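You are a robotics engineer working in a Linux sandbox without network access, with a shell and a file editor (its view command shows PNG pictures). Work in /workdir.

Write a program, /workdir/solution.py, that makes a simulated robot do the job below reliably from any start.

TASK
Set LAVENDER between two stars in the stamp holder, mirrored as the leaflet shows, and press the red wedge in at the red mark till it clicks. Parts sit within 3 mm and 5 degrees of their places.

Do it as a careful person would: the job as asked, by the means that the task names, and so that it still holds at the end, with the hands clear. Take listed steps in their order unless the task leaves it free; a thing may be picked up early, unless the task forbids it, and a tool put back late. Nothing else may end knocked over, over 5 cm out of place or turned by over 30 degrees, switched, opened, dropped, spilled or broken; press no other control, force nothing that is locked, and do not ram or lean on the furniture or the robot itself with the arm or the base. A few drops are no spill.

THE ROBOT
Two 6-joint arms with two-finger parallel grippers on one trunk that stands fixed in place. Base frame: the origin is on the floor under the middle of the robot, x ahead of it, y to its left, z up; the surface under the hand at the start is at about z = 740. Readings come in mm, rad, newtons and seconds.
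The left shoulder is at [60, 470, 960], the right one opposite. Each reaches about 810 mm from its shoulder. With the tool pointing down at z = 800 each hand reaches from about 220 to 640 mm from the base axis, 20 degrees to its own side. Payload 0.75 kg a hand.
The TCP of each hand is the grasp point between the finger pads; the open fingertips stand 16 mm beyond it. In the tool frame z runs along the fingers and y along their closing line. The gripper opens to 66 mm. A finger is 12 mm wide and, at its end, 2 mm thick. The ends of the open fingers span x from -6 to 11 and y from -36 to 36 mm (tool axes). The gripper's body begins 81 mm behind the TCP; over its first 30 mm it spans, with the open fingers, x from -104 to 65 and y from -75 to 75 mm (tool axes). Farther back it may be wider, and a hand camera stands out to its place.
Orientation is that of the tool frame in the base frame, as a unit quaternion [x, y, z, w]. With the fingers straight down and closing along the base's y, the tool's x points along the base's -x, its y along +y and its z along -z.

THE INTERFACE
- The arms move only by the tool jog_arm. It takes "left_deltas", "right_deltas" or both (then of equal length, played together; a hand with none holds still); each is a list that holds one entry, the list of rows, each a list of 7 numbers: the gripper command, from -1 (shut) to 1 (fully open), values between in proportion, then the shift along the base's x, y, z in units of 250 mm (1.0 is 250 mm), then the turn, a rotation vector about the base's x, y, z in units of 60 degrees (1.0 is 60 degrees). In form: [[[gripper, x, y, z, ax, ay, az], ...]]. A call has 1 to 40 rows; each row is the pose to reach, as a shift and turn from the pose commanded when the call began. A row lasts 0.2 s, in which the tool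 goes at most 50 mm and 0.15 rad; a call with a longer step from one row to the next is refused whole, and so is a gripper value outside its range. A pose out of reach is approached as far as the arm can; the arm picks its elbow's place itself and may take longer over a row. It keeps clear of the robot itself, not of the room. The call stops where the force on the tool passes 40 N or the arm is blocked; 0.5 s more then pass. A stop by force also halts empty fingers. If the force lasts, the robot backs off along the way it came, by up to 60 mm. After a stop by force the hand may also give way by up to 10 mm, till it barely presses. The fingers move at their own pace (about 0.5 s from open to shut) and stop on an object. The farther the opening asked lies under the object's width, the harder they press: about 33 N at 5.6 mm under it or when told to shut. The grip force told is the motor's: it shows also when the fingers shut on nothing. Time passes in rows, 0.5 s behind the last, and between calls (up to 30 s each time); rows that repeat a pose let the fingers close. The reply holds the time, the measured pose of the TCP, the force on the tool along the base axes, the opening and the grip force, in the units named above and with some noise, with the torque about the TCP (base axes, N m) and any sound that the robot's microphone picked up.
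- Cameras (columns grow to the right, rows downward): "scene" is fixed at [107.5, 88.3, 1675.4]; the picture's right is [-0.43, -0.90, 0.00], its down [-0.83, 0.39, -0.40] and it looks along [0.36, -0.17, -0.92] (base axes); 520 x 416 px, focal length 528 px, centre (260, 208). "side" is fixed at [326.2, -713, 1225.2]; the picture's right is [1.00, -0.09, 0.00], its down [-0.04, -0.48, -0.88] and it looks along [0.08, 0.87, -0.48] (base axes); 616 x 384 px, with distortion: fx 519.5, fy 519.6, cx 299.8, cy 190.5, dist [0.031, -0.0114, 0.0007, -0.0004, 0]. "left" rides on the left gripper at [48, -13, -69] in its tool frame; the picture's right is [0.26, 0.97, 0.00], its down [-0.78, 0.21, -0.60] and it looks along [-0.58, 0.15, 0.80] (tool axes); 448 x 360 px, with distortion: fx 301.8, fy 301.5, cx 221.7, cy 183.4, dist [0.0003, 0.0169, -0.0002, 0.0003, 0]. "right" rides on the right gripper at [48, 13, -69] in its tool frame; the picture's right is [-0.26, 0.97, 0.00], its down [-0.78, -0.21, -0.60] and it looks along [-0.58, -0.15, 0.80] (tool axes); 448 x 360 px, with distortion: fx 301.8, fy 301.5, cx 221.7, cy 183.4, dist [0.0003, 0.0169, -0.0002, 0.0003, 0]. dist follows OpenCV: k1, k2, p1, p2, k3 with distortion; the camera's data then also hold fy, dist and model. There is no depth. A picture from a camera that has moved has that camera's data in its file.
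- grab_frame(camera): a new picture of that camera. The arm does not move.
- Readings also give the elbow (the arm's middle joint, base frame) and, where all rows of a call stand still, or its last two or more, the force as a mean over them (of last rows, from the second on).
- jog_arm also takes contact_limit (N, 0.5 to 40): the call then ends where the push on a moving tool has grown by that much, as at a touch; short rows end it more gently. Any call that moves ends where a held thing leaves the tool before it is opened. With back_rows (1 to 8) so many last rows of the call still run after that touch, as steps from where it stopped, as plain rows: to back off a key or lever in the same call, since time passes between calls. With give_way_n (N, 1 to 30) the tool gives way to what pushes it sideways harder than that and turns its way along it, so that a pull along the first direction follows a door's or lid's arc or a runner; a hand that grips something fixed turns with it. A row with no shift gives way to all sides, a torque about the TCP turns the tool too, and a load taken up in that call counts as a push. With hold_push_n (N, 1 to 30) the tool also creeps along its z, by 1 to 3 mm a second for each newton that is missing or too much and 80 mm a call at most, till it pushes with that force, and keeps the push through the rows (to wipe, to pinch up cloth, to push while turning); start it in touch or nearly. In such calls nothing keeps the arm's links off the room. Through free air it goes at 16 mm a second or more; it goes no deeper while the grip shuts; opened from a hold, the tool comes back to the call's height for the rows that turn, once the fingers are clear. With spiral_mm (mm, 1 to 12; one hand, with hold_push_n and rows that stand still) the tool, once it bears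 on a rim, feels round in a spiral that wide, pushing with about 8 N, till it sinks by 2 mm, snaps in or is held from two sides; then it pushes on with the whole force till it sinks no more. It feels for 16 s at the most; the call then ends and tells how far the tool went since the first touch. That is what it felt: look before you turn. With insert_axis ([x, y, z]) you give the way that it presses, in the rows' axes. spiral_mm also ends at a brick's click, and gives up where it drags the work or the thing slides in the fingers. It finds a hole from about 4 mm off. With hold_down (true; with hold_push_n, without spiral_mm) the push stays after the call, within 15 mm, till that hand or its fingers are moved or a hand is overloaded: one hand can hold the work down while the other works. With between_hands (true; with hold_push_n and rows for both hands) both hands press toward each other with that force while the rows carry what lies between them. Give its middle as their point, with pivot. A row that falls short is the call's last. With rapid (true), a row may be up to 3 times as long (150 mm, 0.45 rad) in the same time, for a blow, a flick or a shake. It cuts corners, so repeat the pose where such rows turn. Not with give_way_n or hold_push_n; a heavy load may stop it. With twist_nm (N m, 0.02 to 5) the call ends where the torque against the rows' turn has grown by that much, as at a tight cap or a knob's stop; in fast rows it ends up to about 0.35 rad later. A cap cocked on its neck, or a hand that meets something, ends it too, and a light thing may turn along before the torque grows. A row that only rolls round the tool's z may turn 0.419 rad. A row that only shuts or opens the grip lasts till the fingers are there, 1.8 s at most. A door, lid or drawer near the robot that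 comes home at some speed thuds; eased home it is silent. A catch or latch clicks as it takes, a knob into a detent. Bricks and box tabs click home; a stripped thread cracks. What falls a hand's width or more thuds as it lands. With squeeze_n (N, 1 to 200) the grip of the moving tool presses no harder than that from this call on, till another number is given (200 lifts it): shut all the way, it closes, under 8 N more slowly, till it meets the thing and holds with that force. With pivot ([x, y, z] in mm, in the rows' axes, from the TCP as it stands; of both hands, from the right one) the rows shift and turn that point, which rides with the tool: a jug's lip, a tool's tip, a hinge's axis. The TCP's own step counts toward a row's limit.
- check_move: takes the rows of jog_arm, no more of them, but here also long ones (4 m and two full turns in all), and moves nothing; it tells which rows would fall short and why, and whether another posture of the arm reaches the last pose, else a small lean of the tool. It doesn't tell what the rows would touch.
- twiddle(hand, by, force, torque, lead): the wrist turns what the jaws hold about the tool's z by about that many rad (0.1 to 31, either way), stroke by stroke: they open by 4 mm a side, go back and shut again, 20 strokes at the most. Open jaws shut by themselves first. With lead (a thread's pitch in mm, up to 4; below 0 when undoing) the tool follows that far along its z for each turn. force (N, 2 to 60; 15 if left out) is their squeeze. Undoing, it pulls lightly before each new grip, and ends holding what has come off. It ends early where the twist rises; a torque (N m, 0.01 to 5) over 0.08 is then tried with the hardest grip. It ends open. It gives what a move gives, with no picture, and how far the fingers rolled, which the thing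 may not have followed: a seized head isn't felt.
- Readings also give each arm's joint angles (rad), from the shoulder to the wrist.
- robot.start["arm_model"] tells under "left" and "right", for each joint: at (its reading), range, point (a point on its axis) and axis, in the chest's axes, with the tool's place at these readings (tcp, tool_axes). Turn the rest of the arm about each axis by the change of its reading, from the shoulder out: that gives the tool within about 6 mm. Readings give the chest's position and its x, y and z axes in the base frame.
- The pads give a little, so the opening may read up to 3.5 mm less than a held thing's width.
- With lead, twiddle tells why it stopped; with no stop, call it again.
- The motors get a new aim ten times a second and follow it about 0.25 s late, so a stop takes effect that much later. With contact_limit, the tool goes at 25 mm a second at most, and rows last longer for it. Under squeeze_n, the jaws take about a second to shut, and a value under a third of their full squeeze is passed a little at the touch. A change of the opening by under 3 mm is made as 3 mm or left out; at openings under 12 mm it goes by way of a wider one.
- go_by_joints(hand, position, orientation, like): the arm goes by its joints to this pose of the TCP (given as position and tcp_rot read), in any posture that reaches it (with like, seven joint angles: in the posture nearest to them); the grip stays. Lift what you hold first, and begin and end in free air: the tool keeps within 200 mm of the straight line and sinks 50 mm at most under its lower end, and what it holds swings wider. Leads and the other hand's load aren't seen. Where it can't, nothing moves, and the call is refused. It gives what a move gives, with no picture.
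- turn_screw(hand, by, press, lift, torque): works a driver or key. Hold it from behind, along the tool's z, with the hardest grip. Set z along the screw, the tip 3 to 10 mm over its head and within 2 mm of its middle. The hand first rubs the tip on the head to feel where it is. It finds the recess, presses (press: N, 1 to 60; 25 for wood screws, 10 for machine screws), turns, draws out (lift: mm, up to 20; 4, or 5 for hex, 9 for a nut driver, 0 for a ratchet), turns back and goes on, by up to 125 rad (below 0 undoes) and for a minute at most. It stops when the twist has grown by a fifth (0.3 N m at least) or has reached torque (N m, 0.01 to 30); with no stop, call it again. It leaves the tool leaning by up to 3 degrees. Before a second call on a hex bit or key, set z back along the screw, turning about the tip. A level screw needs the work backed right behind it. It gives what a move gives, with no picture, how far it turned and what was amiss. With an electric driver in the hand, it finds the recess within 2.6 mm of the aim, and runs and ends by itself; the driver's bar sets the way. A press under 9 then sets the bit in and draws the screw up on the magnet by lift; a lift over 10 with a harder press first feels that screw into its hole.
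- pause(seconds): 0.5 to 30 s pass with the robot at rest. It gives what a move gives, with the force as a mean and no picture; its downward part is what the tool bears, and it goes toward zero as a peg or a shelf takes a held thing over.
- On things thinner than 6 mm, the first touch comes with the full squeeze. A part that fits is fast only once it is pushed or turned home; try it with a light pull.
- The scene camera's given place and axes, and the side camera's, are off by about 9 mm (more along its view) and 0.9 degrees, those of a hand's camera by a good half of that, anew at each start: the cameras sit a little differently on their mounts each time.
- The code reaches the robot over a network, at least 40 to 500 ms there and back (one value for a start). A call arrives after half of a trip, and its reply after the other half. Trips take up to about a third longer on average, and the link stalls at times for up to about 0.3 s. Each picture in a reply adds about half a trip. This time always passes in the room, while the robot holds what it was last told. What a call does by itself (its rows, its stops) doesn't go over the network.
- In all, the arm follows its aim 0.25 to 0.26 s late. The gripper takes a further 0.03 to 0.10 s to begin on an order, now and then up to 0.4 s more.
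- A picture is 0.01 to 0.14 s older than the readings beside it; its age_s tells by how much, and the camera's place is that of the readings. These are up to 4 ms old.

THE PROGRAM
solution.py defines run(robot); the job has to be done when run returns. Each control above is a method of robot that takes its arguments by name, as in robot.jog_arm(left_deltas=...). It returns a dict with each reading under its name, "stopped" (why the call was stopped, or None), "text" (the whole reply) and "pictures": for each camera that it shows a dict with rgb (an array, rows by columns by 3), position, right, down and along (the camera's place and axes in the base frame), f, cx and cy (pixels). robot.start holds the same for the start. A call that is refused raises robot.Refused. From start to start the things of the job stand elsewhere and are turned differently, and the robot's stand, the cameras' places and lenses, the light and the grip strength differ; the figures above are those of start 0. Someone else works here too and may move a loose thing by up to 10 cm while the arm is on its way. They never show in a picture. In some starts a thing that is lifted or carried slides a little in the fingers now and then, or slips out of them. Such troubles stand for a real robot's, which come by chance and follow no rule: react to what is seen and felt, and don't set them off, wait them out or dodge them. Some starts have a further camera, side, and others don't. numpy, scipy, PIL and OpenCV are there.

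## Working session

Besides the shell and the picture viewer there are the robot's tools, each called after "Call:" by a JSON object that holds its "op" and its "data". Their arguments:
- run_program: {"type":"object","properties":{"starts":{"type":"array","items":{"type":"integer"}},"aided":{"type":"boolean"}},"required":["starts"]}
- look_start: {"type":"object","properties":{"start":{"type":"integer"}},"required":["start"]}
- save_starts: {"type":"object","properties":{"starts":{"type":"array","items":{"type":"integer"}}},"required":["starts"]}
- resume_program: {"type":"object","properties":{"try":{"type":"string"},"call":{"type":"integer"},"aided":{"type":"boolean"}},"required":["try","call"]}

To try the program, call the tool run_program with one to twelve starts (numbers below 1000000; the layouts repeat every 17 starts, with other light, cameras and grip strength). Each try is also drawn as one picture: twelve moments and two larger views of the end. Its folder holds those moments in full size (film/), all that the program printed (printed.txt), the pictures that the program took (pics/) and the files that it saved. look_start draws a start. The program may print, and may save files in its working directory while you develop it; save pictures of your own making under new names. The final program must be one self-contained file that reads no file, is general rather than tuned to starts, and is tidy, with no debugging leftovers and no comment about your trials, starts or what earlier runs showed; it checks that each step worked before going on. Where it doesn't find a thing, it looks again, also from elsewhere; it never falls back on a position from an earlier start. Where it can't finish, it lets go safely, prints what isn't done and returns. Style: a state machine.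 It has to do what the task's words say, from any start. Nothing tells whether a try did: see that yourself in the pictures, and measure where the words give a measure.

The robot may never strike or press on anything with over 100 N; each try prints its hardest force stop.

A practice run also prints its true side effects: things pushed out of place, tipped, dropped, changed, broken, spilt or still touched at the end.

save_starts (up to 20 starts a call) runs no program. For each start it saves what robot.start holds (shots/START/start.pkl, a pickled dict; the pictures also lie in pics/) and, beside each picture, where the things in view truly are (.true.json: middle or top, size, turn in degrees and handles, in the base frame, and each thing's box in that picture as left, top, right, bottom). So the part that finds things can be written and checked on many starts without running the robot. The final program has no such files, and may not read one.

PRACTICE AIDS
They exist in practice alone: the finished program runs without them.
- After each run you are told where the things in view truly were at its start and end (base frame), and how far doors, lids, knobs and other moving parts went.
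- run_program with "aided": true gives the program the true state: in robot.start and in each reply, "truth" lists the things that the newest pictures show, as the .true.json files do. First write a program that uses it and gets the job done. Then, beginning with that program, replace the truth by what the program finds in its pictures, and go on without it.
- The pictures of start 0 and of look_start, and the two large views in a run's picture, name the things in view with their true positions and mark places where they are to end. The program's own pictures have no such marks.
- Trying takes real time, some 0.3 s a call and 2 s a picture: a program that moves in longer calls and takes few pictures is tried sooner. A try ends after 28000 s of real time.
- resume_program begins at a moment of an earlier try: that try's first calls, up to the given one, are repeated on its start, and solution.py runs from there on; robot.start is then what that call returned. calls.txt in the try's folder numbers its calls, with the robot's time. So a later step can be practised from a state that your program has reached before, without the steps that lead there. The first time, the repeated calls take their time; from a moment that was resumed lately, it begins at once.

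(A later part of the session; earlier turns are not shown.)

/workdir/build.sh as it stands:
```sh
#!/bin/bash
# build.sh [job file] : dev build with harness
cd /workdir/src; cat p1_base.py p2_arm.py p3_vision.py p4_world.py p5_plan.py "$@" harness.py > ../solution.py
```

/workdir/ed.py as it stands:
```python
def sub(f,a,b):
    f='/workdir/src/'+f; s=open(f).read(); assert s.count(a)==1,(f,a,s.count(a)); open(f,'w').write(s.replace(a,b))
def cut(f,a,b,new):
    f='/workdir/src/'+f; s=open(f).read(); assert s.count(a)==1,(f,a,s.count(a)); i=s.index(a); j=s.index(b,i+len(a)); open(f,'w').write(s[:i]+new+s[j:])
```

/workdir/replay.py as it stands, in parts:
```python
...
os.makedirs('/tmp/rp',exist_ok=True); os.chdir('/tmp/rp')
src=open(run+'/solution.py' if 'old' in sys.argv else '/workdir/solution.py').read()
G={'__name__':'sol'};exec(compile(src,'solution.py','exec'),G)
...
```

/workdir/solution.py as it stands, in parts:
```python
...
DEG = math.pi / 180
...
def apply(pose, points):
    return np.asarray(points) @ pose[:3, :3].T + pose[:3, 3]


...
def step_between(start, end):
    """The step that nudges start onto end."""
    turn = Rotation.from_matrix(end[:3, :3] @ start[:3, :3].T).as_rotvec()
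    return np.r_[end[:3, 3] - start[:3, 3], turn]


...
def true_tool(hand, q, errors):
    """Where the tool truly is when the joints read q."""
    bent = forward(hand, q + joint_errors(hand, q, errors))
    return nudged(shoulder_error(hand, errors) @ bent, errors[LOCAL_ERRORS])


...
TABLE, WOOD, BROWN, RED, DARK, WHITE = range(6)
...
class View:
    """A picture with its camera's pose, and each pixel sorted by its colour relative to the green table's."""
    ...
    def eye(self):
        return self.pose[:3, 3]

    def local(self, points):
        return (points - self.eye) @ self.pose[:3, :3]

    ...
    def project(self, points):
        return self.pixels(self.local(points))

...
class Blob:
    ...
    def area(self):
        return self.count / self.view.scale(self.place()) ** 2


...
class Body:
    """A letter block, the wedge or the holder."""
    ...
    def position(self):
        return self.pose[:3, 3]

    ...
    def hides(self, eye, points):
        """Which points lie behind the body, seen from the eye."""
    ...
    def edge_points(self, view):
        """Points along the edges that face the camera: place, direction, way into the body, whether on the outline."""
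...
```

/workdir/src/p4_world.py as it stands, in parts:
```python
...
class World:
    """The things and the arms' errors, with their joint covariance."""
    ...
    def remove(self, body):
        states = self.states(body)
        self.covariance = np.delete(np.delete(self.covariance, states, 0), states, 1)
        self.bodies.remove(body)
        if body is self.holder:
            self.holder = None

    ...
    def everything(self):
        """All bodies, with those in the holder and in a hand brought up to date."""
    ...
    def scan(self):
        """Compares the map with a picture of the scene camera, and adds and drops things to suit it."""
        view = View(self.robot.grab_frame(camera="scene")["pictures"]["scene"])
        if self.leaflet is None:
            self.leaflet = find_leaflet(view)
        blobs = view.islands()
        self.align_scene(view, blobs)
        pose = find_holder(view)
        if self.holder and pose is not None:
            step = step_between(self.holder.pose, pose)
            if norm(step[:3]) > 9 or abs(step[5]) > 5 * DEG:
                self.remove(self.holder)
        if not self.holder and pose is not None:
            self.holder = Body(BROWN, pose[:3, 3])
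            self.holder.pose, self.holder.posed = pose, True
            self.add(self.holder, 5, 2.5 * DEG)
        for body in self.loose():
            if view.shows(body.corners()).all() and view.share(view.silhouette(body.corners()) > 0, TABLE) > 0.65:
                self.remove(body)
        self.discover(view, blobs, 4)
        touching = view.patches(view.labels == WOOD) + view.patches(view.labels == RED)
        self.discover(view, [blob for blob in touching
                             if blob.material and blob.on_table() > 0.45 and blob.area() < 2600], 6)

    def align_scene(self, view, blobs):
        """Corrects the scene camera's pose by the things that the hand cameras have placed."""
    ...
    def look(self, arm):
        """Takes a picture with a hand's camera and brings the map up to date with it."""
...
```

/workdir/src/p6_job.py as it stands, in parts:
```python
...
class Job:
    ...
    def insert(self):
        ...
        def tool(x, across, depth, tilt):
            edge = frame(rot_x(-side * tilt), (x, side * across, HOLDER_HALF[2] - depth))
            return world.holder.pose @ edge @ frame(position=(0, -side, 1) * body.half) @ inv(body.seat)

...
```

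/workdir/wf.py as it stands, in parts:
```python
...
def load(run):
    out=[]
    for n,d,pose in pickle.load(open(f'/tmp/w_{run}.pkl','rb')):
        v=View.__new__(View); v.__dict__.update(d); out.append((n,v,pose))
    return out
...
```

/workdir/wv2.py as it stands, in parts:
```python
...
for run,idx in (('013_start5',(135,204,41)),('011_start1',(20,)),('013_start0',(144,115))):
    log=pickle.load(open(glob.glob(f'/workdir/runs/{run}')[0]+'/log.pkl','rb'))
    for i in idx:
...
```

View /workdir/v/b.png

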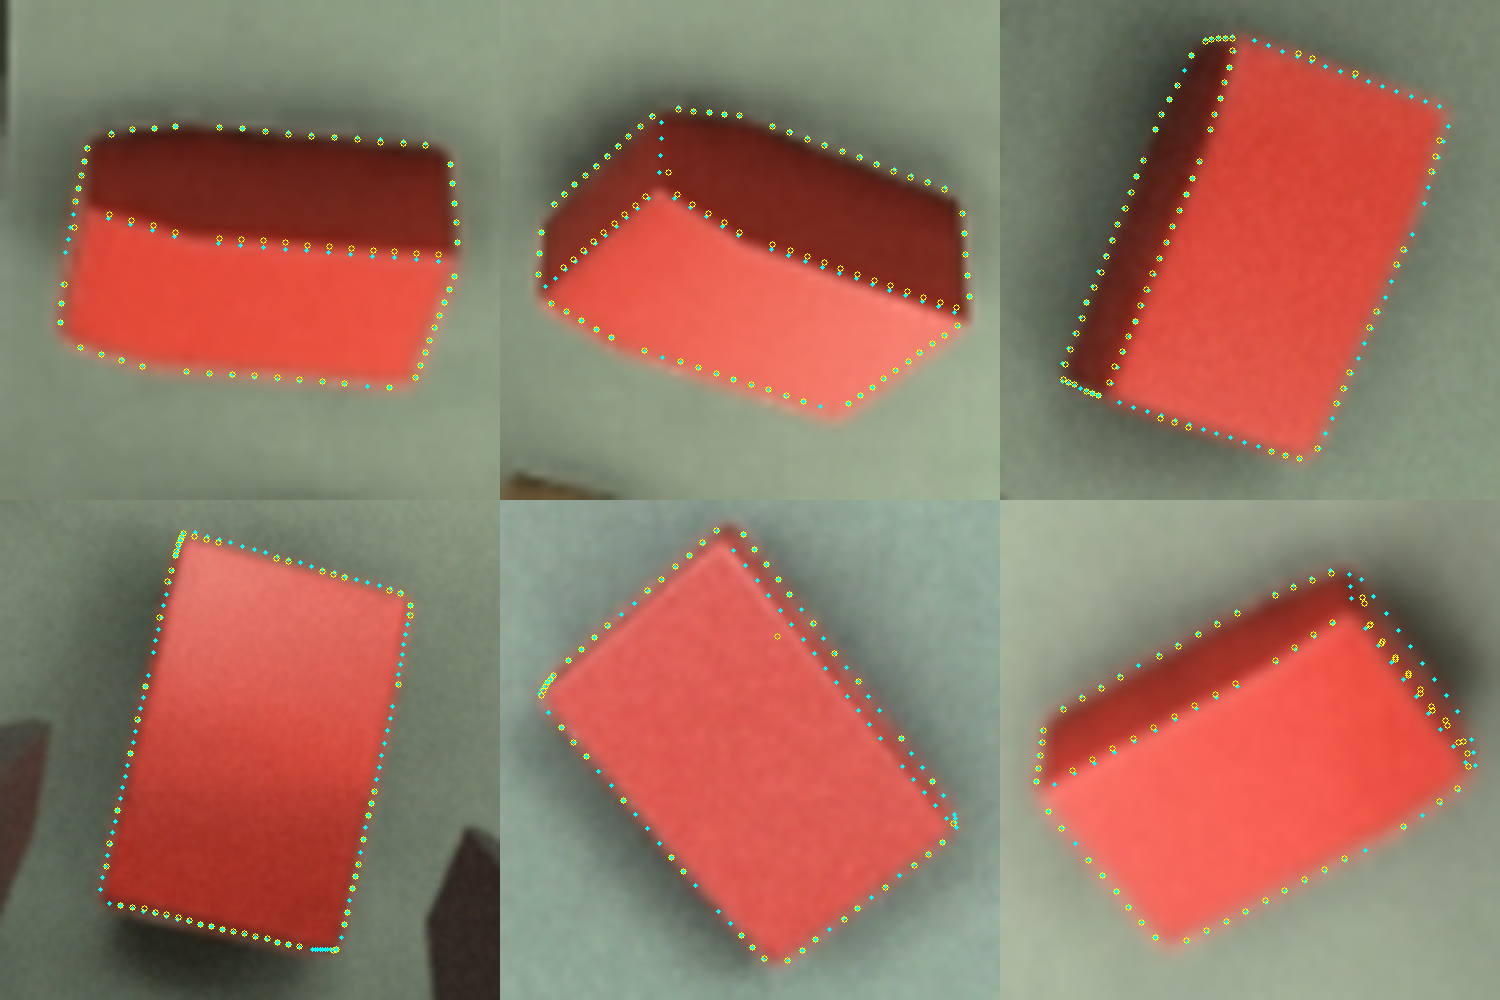

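View /workdir/v/a.png

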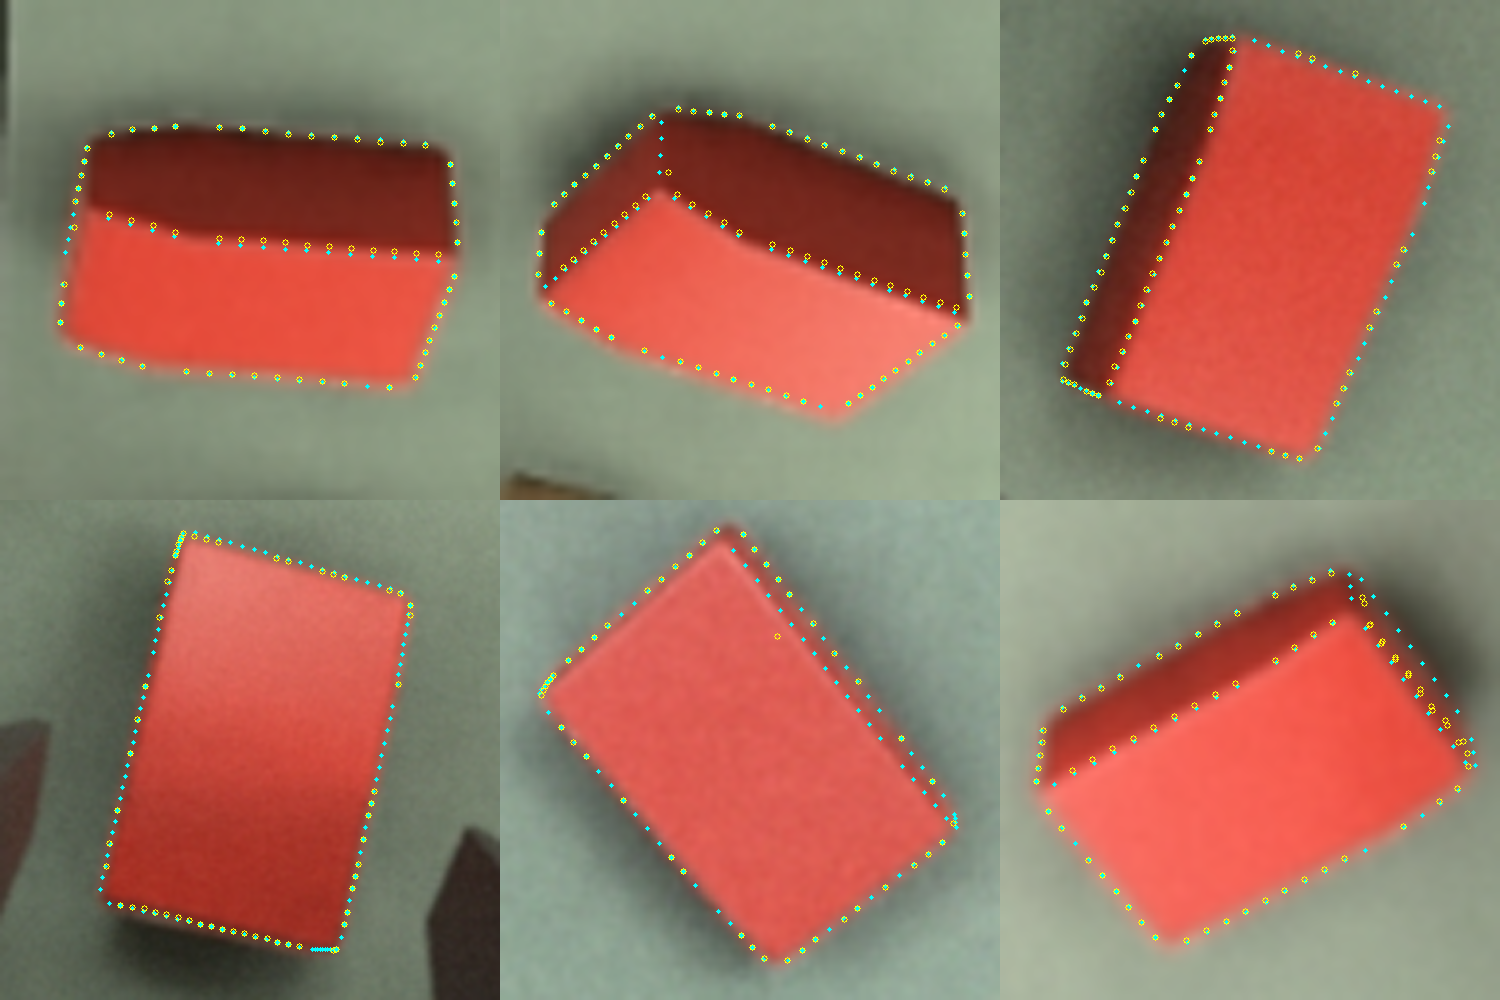

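```bash
cd /workdir; cat > src/harness.py <<'E'


# ======== dev harness
import pickle, traceback, time as _time
np.set_printoptions(precision=2, suppress=True, linewidth=200)
_LOGF = open('dev.txt', 'w')
_SNAP = {}
def dbg(*a):
    print(*a, file=_LOGF, flush=True)
class _Rec:
    def __init__(s, r):
        s._r = r; s.start = r.start; s.Refused = r.Refused; s.log = [('start', {}, s._strip(r.start))]; s.truth = {}
    def _strip(s, o):
        o = dict(o)
        if o.get('pictures'):
            o['pictures'] = {c: dict(p, rgb=cv2.imencode('.png', p['rgb'])[1]) for c, p in o['pictures'].items()}
        return o
    def __getattr__(s, n):
        f = getattr(s._r, n)
        def g(**k):
            o = f(**k)
            s.log.append((n, k, s._strip(o)))
            if o.get('truth'): s.truth = o['truth']
            if n != 'grab_frame':
                extra = [l for l in o['text'].split('\n') if any(w in l.lower() for w in ('reach', 'sound', 'click', 'thud', 'heard', 'left the', 'slip'))]
                if o['stopped'] or extra: dbg('   !! call', len(s.log) - 1, o['stopped'], extra)
            return o
        return g
def _snap(w):
    import copy
    def body(b): return copy.deepcopy({k: (v.hand if k == 'arm' and v else v) for k, v in b.__dict__.items() if k != 'shape'})
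    w.everything()
    return dict(bodies=[body(b) for b in w.bodies], row=[body(b) for b in w.row], held=body(w.held) if w.held else None,
                errors=w.errors.copy(), covariance=w.covariance.astype(np.float64).copy(), leaflet=w.leaflet, last=dict(w.last_posture),
                mounts={h: a.mount for h, a in w.arms.items()})
_look, _scan = World.look, World.scan
def _yaw(p): return math.degrees(math.atan2(p[1, 0], p[0, 0]))
def _dlook(self, arm):
    e0 = arm.errors.copy(); s0 = _snap(self)
    v = _look(self, arm)
    d = step_between(true_tool(arm.hand, arm.joints, e0), arm.tool())
    n = len(self.robot.log) - 1
    _SNAP[n] = (s0, _snap(self), v.pose)
    dbg('  look', n, arm.hand, 'corr', d[:3].round(1), (d[3:] / DEG).round(1), 'sup', ' '.join(f"{b.letter or ['','?','H','W'][b.material]}{s:.1f}" for b, s in v.supports.items()),
        'n', len(self.bodies), ('held %.2f' % self.held.support) if self.held else '')
    return v
def _dscan(self):
    s0 = _snap(self)
    v = _scan(self)
    n = len(self.robot.log) - 1
    _SNAP[n] = (s0, _snap(self), None if v is None else v.pose)
    dbg('  scan', n, 'n', len(s0['bodies']), '->', len(self.bodies))
    return v
World.look, World.scan = _dlook, _dscan
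def show(w):
    dbg('MAP', ' '.join(f"{b.letter or ['', '?', 'H', 'W'][b.material]}({b.position[0]:.0f},{b.position[1]:.0f}{'' if b.upright else ',lying' if b.posed else ',unposed'}{',%.2f' % b.certainty if b.material != BROWN else ''})" for b in w.bodies))
def rel(w, body):
    w.everything()
    L = inv(w.holder.pose) @ body.pose
    s = step_between(np.eye(4), L)
    bottom = apply(L, (0, 0, -body.half[2])) - (0, 0, 17)
    return f"bottom {bottom.round(1)} turn {(s[3:] / DEG).round(1)} F {body.arm.reply[body.arm.hand + '_wrist_force']}"
def restore(robot, snap):
    """a World from a snapshot"""
    w = World(robot)
    def body(d):
        b = Body(d['material'], (0, 0)); b.__dict__.update(d)
        if b.arm: b.arm = w.arms[b.arm]
        return b
    w.bodies, w.row, w.held = [body(d) for d in snap['bodies']], [body(d) for d in snap['row']], snap['held'] and body(snap['held'])
    w.errors[:], w.covariance, w.leaflet, w.last_posture = snap['errors'], snap['covariance'].copy(), snap['leaflet'], dict(snap['last'])
    w.holder = next((b for b in w.bodies if b.material == BROWN), None)
    for h, a in w.arms.items(): a.mount, a.mount_known = snap['mounts'][h], True
    return w
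_run = run
def run(robot):
    r = _Rec(robot)
    try:
        _run(r)
    except Exception:
        traceback.print_exc(); dbg(traceback.format_exc())
    finally:
        pickle.dump(r.log, open('log.pkl', 'wb')); pickle.dump(_SNAP, open('snap.pkl', 'wb'))
E
cat > see.py <<'E'
"""see.py RUN calls... [labels|redo|raw|before]: overlays of the map after these looks -> v/a.png. redo: rerun the look with the present code"""
import sys,pickle,os,cv2,numpy as np,glob,copy
run=glob.glob('/workdir/runs/'+sys.argv[1])[0]; draw=[int(a) for a in sys.argv[2:] if a.isdigit()]
log=pickle.load(open(run+'/log.pkl','rb'))
snap=pickle.load(open(run+'/snap.pkl','rb')) if os.path.exists(run+'/snap.pkl') else {}
os.makedirs('/tmp/rp',exist_ok=True); os.chdir('/tmp/rp')
if os.path.exists('/workdir/v/a.png'): os.remove('/workdir/v/a.png')
exec(compile(open('/workdir/solution.py').read(),'/workdir/solution.py','exec'))
dbg=print
def un(o):
    o=dict(o)
    if o.get('pictures'): o['pictures']={c:dict(p,rgb=cv2.imdecode(p['rgb'],1)) for c,p in o['pictures'].items()}
    return o
class Mock:
    class Refused(Exception): pass
    def __init__(s,n):
        s.n=n; s.log=[0]*(n+1); k=n-1
        while log[k][0]=='grab_frame': k-=1
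        s.start=un(log[k][2])
    def pause(s,**k): return s.start
    def grab_frame(s,**k): return un(log[s.n][2])
PAL=np.array([[80,160,80],[120,210,240],[30,70,130],[0,0,255],[40,40,40],[255,255,255]],np.uint8)
def picture(w,v,n,sc=1.5):
    base=PAL[v.labels] if 'labels' in sys.argv else v.rgb[...,::-1].astype(np.uint8)
    im=cv2.resize(base,None,fx=sc,fy=sc,interpolation=cv2.INTER_CUBIC)
    f=lambda p:tuple(int(x) for x in np.clip((p+0.5)*sc-0.5,-5000,5000)*16)
    for b in w.everything() if w else ():
        P,_,_,o=b.edge_points(v)
        if not len(P): continue
        W=apply(b.pose,P)
        for other in w.everything():
            if other is not b and len(W): W=W[~other.hides(v.eye,W)]
        if len(W):
            for p in v.project(W[v.local(W)[:,2]>15]): cv2.circle(im,f(p),9,(255,255,0) if b.posed else (255,0,255),-1,cv2.LINE_AA,4)
        if v.local(b.position)[2]>20 and b not in w.row: cv2.putText(im,b.letter or '',tuple(x//16+14 for x in f(v.project(b.position))),0,.5,(0,0,255),1)
    for c in cv2.findContours(v.covered,cv2.RETR_EXTERNAL,cv2.CHAIN_APPROX_SIMPLE)[0]: cv2.polylines(im,[(c*sc).astype(np.int32)],True,(0,255,255),1)
    cv2.putText(im,str(n),(5,20),0,.7,(255,255,255),2)
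    return cv2.resize(im,(672,540))
def state(n,mode=None):
    cam=log[n][1]['camera']; r=Mock(n)
    if n not in snap or 'raw' in sys.argv: return None,View(r.grab_frame()['pictures'][cam])
    redo='redo' in sys.argv or mode=='redo'
    w=restore(r,copy.deepcopy(snap[n][0 if redo or 'before' in sys.argv or mode=='before' else 1]))
    if redo: v=w.scan() if cam=='scene' else w.look(w.arms[cam])
    elif cam=='scene':
        v=View(r.grab_frame()['pictures'][cam])
        if snap[n][2] is not None: v.pose=snap[n][2]
    else: v=w.arms[cam].picture()
    return w,v
if draw:
    ims=[]
    for n in draw:
        w,v=state(n)
        if os.environ.get('X'): exec(open('/workdir/'+os.environ['X']).read())
        ims.append(picture(w,v,n))
    c=3 if len(ims)>4 or len(ims)==3 else 2 if len(ims)>1 else 1
    while len(ims)%c: ims.append(ims[0]*0)
    out=np.vstack([np.hstack(ims[i:i+c]) for i in range(0,len(ims),c)])
    if c==3: out=cv2.resize(out,None,fx=0.75,fy=0.75,interpolation=cv2.INTER_AREA)
    cv2.imwrite('/workdir/v/a.png',out)
E
python3 - <<'E'
import sys; sys.path.insert(0,'/workdir')
from ed import *
sub('p4_world.py','''blob.area() < 2600], 6)
''','''blob.area() < 2600], 6)
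        return view
''')
E
./build.sh p6_job.py; python3 see.py 015_start5 439 477 480 485 494 499; cp v/a.png v/b.png; python3 see.py 015_start0 225 228 231
```

```text
(no output)
```

View /workdir/v/b.png

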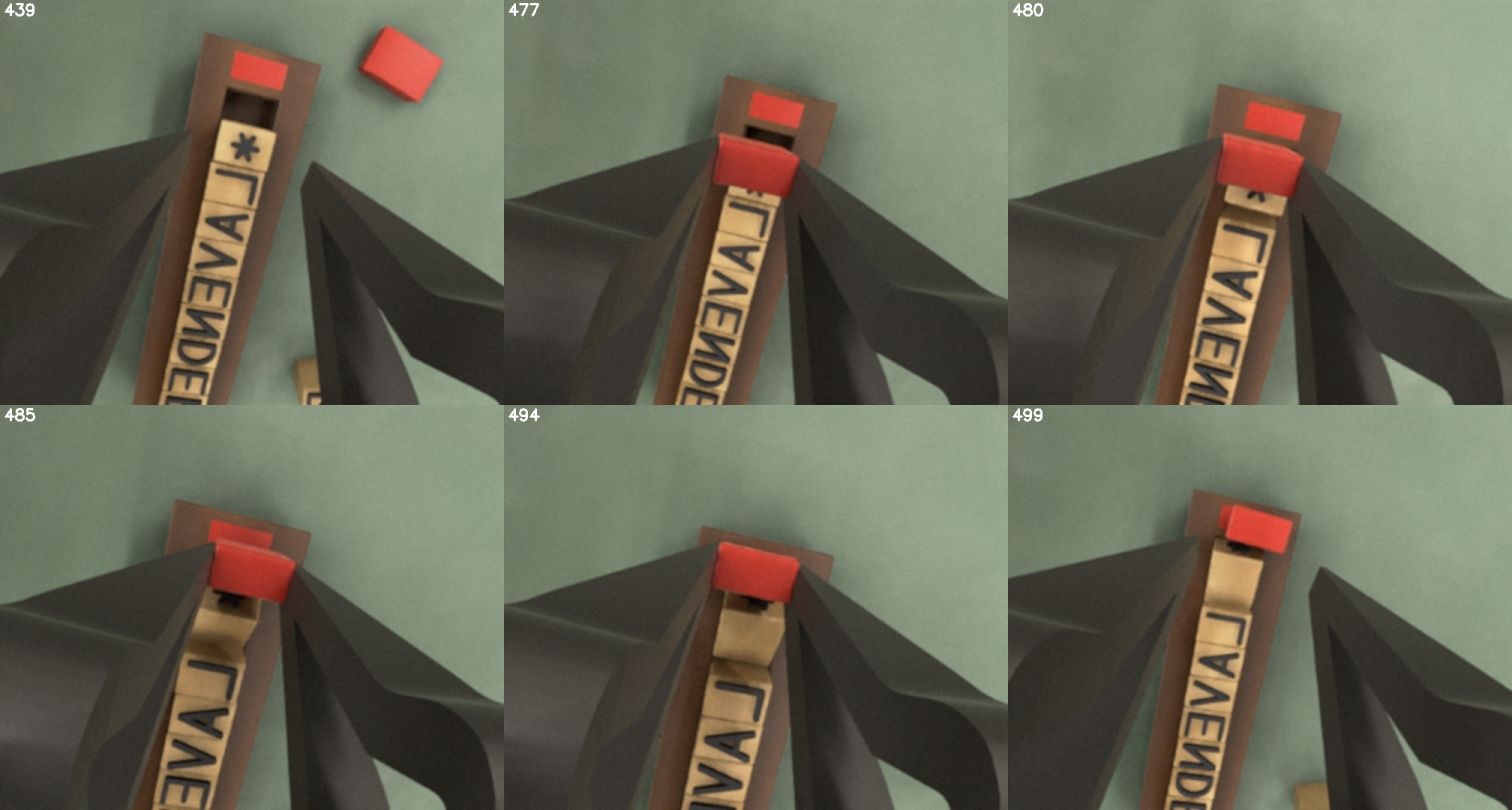

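View /workdir/v/a.png

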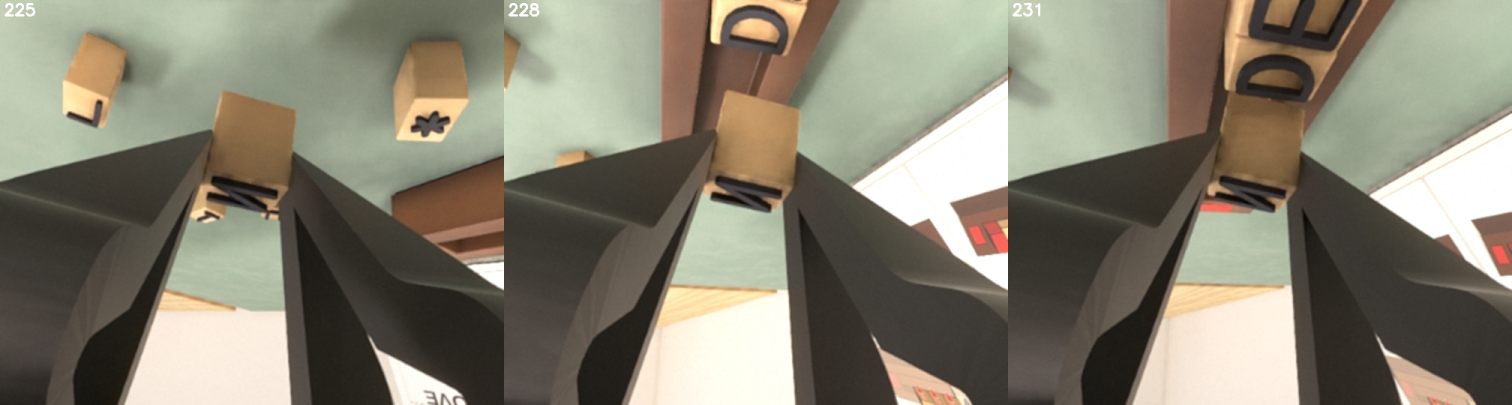

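```bash
cd /workdir; ls; ls runs; wc -l src/*.py; cat build.sh; cat src/p1_base.py
```

```text
ba0.py
build.sh
c1.py
devlib.py
dry.py
dumpw.py
e1.py
e2.py
e3.py
e4.py
e5.py
ed.py
fg.pkl
fg.py
fr.py
fr2.py
fr3.py
fr4.py
g1.py
jd.py
k0.py
km.py
km_chain.py
letters.pkl
mk.sh
pics
replay.py
runs
see.py
sheet.py
shots
solution.py
src
src_old012
start0
t1.py
t2.py
t3.py
t4.py
t5.py
t6.py
truth.py
v
vis0.py
wf.py
wf2.py
wf3.py
wv.py
wv2.py
xb.py
002_start7
003_start0
004_start0
005_start0
005_start5
006_start10
007_start10
008_start10
009_start0
009_start23
010_start0
010_start1
010_start11
011_start1
011_start11
011_start15
011_start6
012_start5
013_start0
013_start5
014_start0
015_start0
015_start5
   83 src/harness.py
  240 src/p1_base.py
  141 src/p2_arm.py
  387 src/p3_vision.py
  428 src/p4_world.py
  169 src/p5_plan.py
  322 src/p6_job.py
   77 src/x1.py
   92 src/x2.py
   19 src/x3.py
 1958 total
#!/bin/bash
# build.sh [job file] : dev build with harness
cd /workdir/src; cat p1_base.py p2_arm.py p3_vision.py p4_world.py p5_plan.py "$@" harness.py > ../solution.py
"""Sets LAVENDER between two stars in the stamp holder and locks the row with the red wedge.

The scene camera gives a rough map. Every picture of a hand camera then refines, in one Kalman filter,
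the places of the things and the errors of the arm. A small planner chooses hand and grasp, if need be
by way of the table, and a state machine carries the plan out and checks every step.

Lengths are in mm, angles in rad, poses are 4 x 4 matrices in the base frame.
"""
import enum
import functools
import itertools
import math

import cv2
import numpy as np
from numpy.linalg import inv, norm
from scipy.spatial.transform import Rotation

DEG = math.pi / 180
HANDS = ("left", "right")

# ---------------------------------------------------------------- the things of the job

TABLE_Z = 740.0
WALL_X = 850.0
STAND_EDGE_X, STAND_Z = 200.0, 858.0
WORK_AREA = ((235.0, -560.0), (820.0, 660.0))
BLOCK_HALF = (8.0, 11.0, 13.0)
WEDGE_HALF = (6.0, 11.0, 17.0)
WEDGE_TAPER = (2.0, 10.0)
HOLDER_HALF = (105.0, 24.8, 17.0)
LETTER_HEIGHT = 2.0
SLOT_HALF_LENGTH = 87.0
SLOT_HALF_WIDTH = 11.65
SLOT_DEPTH = 12.0
MARK_X = 96.0
LEAFLET_HALF_WIDTH = 210.0
LEAFLET_HEIGHT = 265.0
LEAFLET_LEAN = 24 * DEG

# From the plain end of the holder to the red mark: a stamp reads backwards.
ROW = "*" + "LAVENDER"[::-1] + "*"
SAME_WHEN_TURNED = "*N"


def arc(x, y, rx, ry):
    """The left half of an ellipse, from its top to its bottom."""
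    return [(x - rx * math.sin(a), y + ry * math.cos(a)) for a in np.linspace(0, math.pi, 9)]


# The mirrored letters as strokes on a block's top, seen from above.
BOWL = [(4.4, -7.7), (4.4, 7.7), *arc(0, 3.5, 4.8, 4.2), (4.4, -0.7)]
STROKES = {
    "*": [[(-x, -y), (x, y)] for x, y in ((0, 4.8), (4.2, 2.4), (4.2, -2.4))],
    "A": [[(-4.8, -7.7), (0, 7.7), (4.8, -7.7)], [(-3.2, -2.5), (3.2, -2.5)]],
    "D": [[(4.6, -7.7), (4.6, 7.7), *arc(1.5, 0, 6.3, 7.7), (4.6, -7.7)]],
    "E": [[(-4.8, 7.7), (4.8, 7.7), (4.8, -7.7), (-4.8, -7.7)], [(4.8, 0), (-2.8, 0)]],
    "L": [[(4.8, 7.7), (4.8, -7.7), (-4.8, -7.7)]],
    "M": [[(-4.8, -7.7), (-4.8, 7.7), (0, -2), (4.8, 7.7), (4.8, -7.7)]],
    "N": [[(-4.8, 7.7), (-4.8, -7.7), (4.8, 7.7), (4.8, -7.7)]],
    "P": [BOWL],
    "R": [BOWL, [(0.3, -0.7), (-4.8, -7.7)]],
    "T": [[(-4.8, 7.7), (4.8, 7.7)], [(0, 7.7), (0, -7.7)]],
    "V": [[(-4.8, 7.7), (0, -7.7), (4.8, 7.7)]],
}

# ---------------------------------------------------------------- poses


def rot_x(a):
    return np.array([[1, 0, 0], [0, math.cos(a), -math.sin(a)], [0, math.sin(a), math.cos(a)]])


def rot_y(a):
    return np.array([[math.cos(a), 0, math.sin(a)], [0, 1, 0], [-math.sin(a), 0, math.cos(a)]])


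def rot_z(a):
    return np.array([[math.cos(a), -math.sin(a), 0], [math.sin(a), math.cos(a), 0], [0, 0, 1]])


def frame(rotation=np.eye(3), position=(0, 0, 0)):
    pose = np.eye(4)
    pose[:3, :3], pose[:3, 3] = rotation, position
    return pose


def apply(pose, points):
    return np.asarray(points) @ pose[:3, :3].T + pose[:3, 3]


def shifted(pose, shift):
    return frame(pose[:3, :3], pose[:3, 3] + shift)


def raised(pose, height):
    return shifted(pose, (0, 0, height))


def nudged(pose, step):
    """The pose shifted by step[:3] and turned about its own origin by the rotation vector step[3:]."""
    turn = cv2.Rodrigues(np.array(step[3:], float))[0]
    return frame(turn @ pose[:3, :3], pose[:3, 3] + step[:3])


def step_between(start, end):
    """The step that nudges start onto end."""
    turn = Rotation.from_matrix(end[:3, :3] @ start[:3, :3].T).as_rotvec()
    return np.r_[end[:3, 3] - start[:3, 3], turn]


def slopes(function, values, delta=1e-5):
    """How the pose function(values) moves with each value, as a 6 x n matrix."""
    here = function(values)
    columns = []
    for change in np.eye(len(values)) * delta:
        there = function(values + change)
        turn = there[:3, :3] @ here[:3, :3].T
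        columns.append([*(there[:3, 3] - here[:3, 3]), turn[2, 1], turn[0, 2], turn[1, 0]])
    return np.array(columns).T / delta


def grid(*axes):
    return np.array(list(itertools.product(*axes)), float)


# ---------------------------------------------------------------- the arms' kinematics

SHOULDER = {"left": np.array([60.0, 470.0, 960.0]), "right": np.array([60.0, -470.0, 960.0])}
UPPER_ARM = np.array([59.55, 0.0, 300.0])
FOREARM = 300.0
WRIST_TO_TCP = 199.75
REACH = 600.0
JOINT_RANGE = np.array([[-2.0, -1.0, 0.42, -1.7, 0.3, -2.95], [2.0, 1.19, 2.6, 1.7, 2.13, 2.95]])
COMMAND_RANGE = np.array([[-2.5, -1.5, 0.33, -3.0, 0.1, -3.03], [2.5, 1.21, 3.0, 3.0, 2.18, 3.03]])


def joint_frames(hand, q):
    """The turns of upper arm, forearm and tool, and the places of elbow and wrist."""
    upper = rot_z(q[0]) @ rot_y(q[1])
    fore = upper @ rot_y(q[2])
    elbow = SHOULDER[hand] + upper @ UPPER_ARM
    return upper, fore, fore @ rot_z(q[3]) @ rot_y(q[4]) @ rot_z(q[5]), elbow, elbow + FOREARM * fore[:, 2]


def forward(hand, q):
    _, _, tool, _, wrist = joint_frames(hand, q)
    return frame(tool, wrist + WRIST_TO_TCP * tool[:, 2])


def wrist_offset(hand, tool):
    return tool[:3, 3] - WRIST_TO_TCP * tool[:3, 2] - SHOULDER[hand]


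def inverse(hand, tool):
    """The joint angles for a tool pose; for one out of reach, those of the stretched arm."""
    x, y, z = wrist_offset(hand, tool)
    upper, bend = math.hypot(UPPER_ARM[0], UPPER_ARM[2]), math.atan2(UPPER_ARM[0], UPPER_ARM[2])
    cosine = (x * x + y * y + z * z - upper ** 2 - FOREARM ** 2) / (2 * upper * FOREARM)
    fold = math.acos(min(max(cosine, -1.0), 0.9995))
    waist = math.atan2(y, x)
    shoulder = math.atan2(math.hypot(x, y), z) - bend - math.atan2(FOREARM * math.sin(fold),
                                                                   upper + FOREARM * math.cos(fold))
    rest = (rot_z(waist) @ rot_y(shoulder + fold + bend)).T @ tool[:3, :3]
    return np.array([waist, shoulder, fold + bend, math.atan2(rest[1, 2], rest[0, 2]),
                     math.acos(min(max(rest[2, 2], -1.0), 1.0)), math.atan2(rest[2, 1], -rest[2, 0])])


def loads(hand, q):
    """Roughly the torque (N m) that the arm's own weight puts on each joint."""
    upper, fore, tool, elbow, wrist = joint_frames(hand, q)
    shoulder = SHOULDER[hand]
    masses = [(0.8, (shoulder + elbow) / 2), (1.0, (elbow + wrist) / 2), (0.9, wrist + 90 * tool[:, 2])]
    joints = [(upper[:, 1], shoulder, masses), (upper[:, 1], elbow, masses[1:]),
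              (fore[:, 2], wrist, masses[2:]), ((fore @ rot_z(q[3]))[:, 1], wrist, masses[2:])]
    torques = [sum(0.00981 * m * (a[1] * (c[0] - p[0]) - a[0] * (c[1] - p[1])) for m, c in borne)
               for a, p, borne in joints]
    return np.array([0.0, *torques, 0.0])


# An arm's errors: joint offsets, give under load, place of the shoulder, and a rest that holds near one posture.
ERROR_SPREAD = np.r_[[0.04] * 6, 0.004, 0.008, 0.03, 0.03, [5.0] * 3, [0.01] * 3, [0.6] * 3, [0.003] * 3]
LOCAL_ERRORS = slice(16, 22)
USUAL_LOAD = np.array([0.0, 8.0, 3.8, 0.0, 0.0, 0.0])


def joint_errors(hand, q, errors):
    return errors[:6] + (loads(hand, q) - USUAL_LOAD) * np.r_[0, errors[6:10], 0]


def shoulder_error(hand, errors):
    return nudged(frame(position=SHOULDER[hand]), errors[10:16]) @ frame(position=-SHOULDER[hand])


def true_tool(hand, q, errors):
    """Where the tool truly is when the joints read q."""
    bent = forward(hand, q + joint_errors(hand, q, errors))
    return nudged(shoulder_error(hand, errors) @ bent, errors[LOCAL_ERRORS])


def joint_readings(hand, tool, errors):
    """What the joints read when the tool truly has this pose."""
    q = bent = inverse(hand, inv(shoulder_error(hand, errors)) @ nudged(tool, -errors[LOCAL_ERRORS]))
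    for _ in range(2):
        q = bent - joint_errors(hand, q, errors)
    return q


# ---------------------------------------------------------------- the gripper, in the tool frame

FINGERTIP = 16.0
FULL_OPENING = 66.0
LEFT_CAMERA = frame(Rotation.from_matrix(np.transpose([[0.25631, 0.96659, 0.00041], [-0.77545, 0.20588, -0.5969],
                                                       [-0.57704, 0.15267, 0.80232]])).as_matrix(),
                    (47.735, -12.668, -70.28))
CAMERA_MOUNT = {"left": LEFT_CAMERA, "right": np.diag([1, -1, 1, 1]) @ LEFT_CAMERA @ np.diag([-1, 1, 1, 1])}

# The outline of a finger as its hand's camera sees it; y counts outward from the pad.
FINGER_OUTLINE = np.array([[[8.04, 2.85, 13.96], [15.0, 17.05, -19.75]],
                           [[4.12, 0.0, 15.73], [-1.87, -0.03, 15.6]],
                           [[-3.25, 0.25, 12.38], [-17.03, 4.07, -26.42]]])

GRIPPER_BODY = np.vstack([
    grid(np.linspace(-30, 38, 5), np.linspace(-75, 75, 11), (-81, -105)),
    grid((46, 67), (-26, -13, 0, 13, 26), (-69, -80, -92)),
    grid((-104, -82, -60), (-22, 0, 22), (-106,)),
    grid((-119,), (-22, 0, 22), (-125, -147)),
    grid((-45, 0, 45), (-45, 0, 45), (-150, -210))])


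@functools.lru_cache
def finger_points(opening):
    points = []
    for back in (0, 4, 9, 15, 22, 30, 40, 55, 75):
        inner, outer = opening / 2 + 0.08 * back, opening / 2 + 2.5 + 0.4 * min(back, 50)
        points.append(grid(np.linspace(-4 - 0.33 * back, 7.5 + 0.25 * back, 3), (-outer, -inner, inner, outer),
                           (FINGERTIP - back,)))
    return np.vstack(points)
```

```bash
cd /workdir; cat src/p2_arm.py
```

```text
# ---------------------------------------------------------------- moving an arm


class Setback(Exception):
    """A step didn't go as planned."""


class Arm:
    """Brings the true tool to a pose, against the arm's errors, its sag and its joints' friction."""

    SAG = np.array([0.0, -0.145, -0.132, -0.8, -0.5, 0.0]) * DEG
    FRICTION = np.array([0.26, 0.28, 0.12, 0.11, 0.08, 0.22]) * DEG
    FRICTION_PER_LOAD = np.array([0.0, 0.052, 0.036, 0.0, 0.0, 0.0]) * DEG
    STILL = 0.02 * DEG

    def __init__(self, robot, hand, errors):
        self.robot, self.hand, self.errors = robot, hand, errors
        self.mount, self.mount_known = CAMERA_MOUNT[hand], False
        self.opening = FULL_OPENING
        self.lag_bias = np.zeros((2, 6))
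        self.stuck_at = []
        self.note(robot.start)
        self.guess_command()

    def note(self, reply):
        self.reply = reply
        turn = Rotation.from_quat(reply[self.hand + "_tcp_rot"]).as_matrix()
        self.joints = inverse(self.hand, frame(turn, reply[self.hand + "_position"]))
        self.width = reply[self.hand + "_width"]

    def guess_command(self):
        self.command, self.command_known = self.joints + self.lags(self.joints).mean(0), False

    def anchor_command(self):
        """Jogs are relative, so after a stop the commanded pose is set anew. The arm must be in free air."""
        pose = forward(self.hand, self.command)
        self.note(self.robot.go_by_joints(hand=self.hand, position=pose[:3, 3].tolist(),
                                          orientation=Rotation.from_matrix(pose[:3, :3]).as_quat().tolist()))
        self.command_known = True

    def tool(self):
        return true_tool(self.hand, self.joints, self.errors)

    def joints_for(self, tool):
        return joint_readings(self.hand, tool, self.errors)

    def reaches(self, tool, spare=0.0):
        """The joint angles for this pose, or None where the arm can't take it with so many mm to spare."""
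        if norm(wrist_offset(self.hand, tool) - self.errors[10:13]) > REACH:
            return None
        q, margin = self.joints_for(tool), spare * np.array([0.01, 0.006, 0.018, 0.01, 0.006, 0.02])
        if spare and any(abs(q - stuck).max() < 0.12 for stuck in self.stuck_at):
            return None
        return q if (JOINT_RANGE[0] + margin < q).all() and (q < JOINT_RANGE[1] - margin).all() else None

    def lags(self, q):
        """How far the command leads each joint that has come to q falling (row 0) or rising (row 1)."""
        load = loads(self.hand, q)
        band = self.FRICTION + self.FRICTION_PER_LOAD * abs(load)
        return self.SAG * load + np.array([-band, band]) + self.lag_bias

    def commands_for(self, path):
        """The commands that lead the joints through these angles; a joint with nothing to do keeps its own."""
        at, commands = self.joints, [self.command]
        for q in path:
            falling, rising = q + self.lags(q)
            up, down = q > at + self.STILL, q < at - self.STILL
            commands.append(np.select([up, down], [rising, falling], np.clip(commands[-1], falling, rising)))
            at = np.where(up | down, q, at)
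        return np.clip(commands, *COMMAND_RANGE)

    def learn_lags(self, before):
        """Corrects the lags from where the joints have come to rest after a slow move in free air."""
        miss = np.clip(self.command - self.joints - self.lags(self.joints), -0.4 * DEG, 0.4 * DEG)
        falling = np.where(self.joints < before - 0.003, miss[0], np.minimum(miss[0], 0))
        rising = np.where(self.joints > before + 0.003, miss[1], np.maximum(miss[1], 0))
        self.lag_bias += np.array([[0.3, 0.1], [0.1, 0.3]]) @ [falling, rising]

    def send(self, commands, **options):
        """Runs through these joint commands, a row each."""
        grip = self.opening / (FULL_OPENING / 2) - 1
        for first in range(0, len(commands), 22):
            part, start = commands[first:first + 22], forward(self.hand, self.command)
            steps = [step_between(start, forward(self.hand, q)) for q in part]
            rows = [[grip, *map(float, step[:3] / 250), *map(float, step[3:] / (60 * DEG))] for step in steps]
            self.note(self.robot.jog_arm(**{self.hand + "_deltas": [rows]}, **options))
            self.command = part[-1]
            if self.reply["stopped"] or "out of reach" in self.reply["text"]:
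                self.guess_command()
                if not self.reply["stopped"]:
                    self.stuck_at.append(commands[-1])
                raise Setback(f"the {self.hand} arm was stopped: {self.reply['stopped'] or 'out of reach'}")

    def follow(self, path, pace=0.9):
        """Moves through a list of joint angles; pace is a share of the top speed."""
        def durations(points):
            poses = [forward(self.hand, q) for q in points]
            steps = np.array([step_between(a, b) for a, b in zip(poses, poses[1:])])
            return np.maximum(norm(steps[:, :3], axis=1) / 42, norm(steps[:, 3:], axis=1) / 0.125) + 1e-9

        dense = np.vstack([np.linspace(a, b, 13)[1:] for a, b in zip([self.joints, *path], path)])
        commands = self.commands_for(dense)
        time = np.cumsum([0, *np.maximum(durations([self.joints, *dense]) / pace, durations(commands))])
        rows = math.ceil(time[-1])
        moments = np.cumsum([0.5] + [1.0] * (rows - 1) + [0.5, 0.0]) * time[-1] / rows
        self.send(np.column_stack([np.interp(moments, time, angles) for angles in commands.T]))

    def move(self, *tools, pace=0.3):
        """Moves the true tool through poses nearby, in straight lines."""
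        path = []
        for start, end in zip([self.tool(), *tools], tools):
            step = step_between(start, end)
            legs = math.ceil(norm(step[:3]) / 20 + 1e-6)
            path += [self.joints_for(nudged(start, step * (leg + 1) / legs)) for leg in range(legs)]
        self.follow(path, pace)

    def approach(self, tool, tolerance=math.inf):
        """Moves to a pose in free air, and once more if the readings put the tool further off than the tolerance."""
        for _ in range(2):
            before = self.joints
            self.move(tool, pace=0.15)
            self.learn_lags(before)
            if norm(step_between(self.tool(), tool)[:3]) < tolerance:
                break

    def set_opening(self, opening):
        self.opening = opening
        self.send([self.command] * 2)

    def picture(self):
        """A picture of the hand's camera, taken at rest, with the fingers masked."""
        self.note(self.robot.pause(seconds=0.5))
        view = View(self.robot.grab_frame(camera=self.hand)["pictures"][self.hand])
        view.pose = self.mount
        points = finger_points(self.width)
        for side in (1, -1):
            view.covered |= view.silhouette(points[points[:, 1] * side >= 0])
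        view.pose = self.tool() @ self.mount
        return view
```

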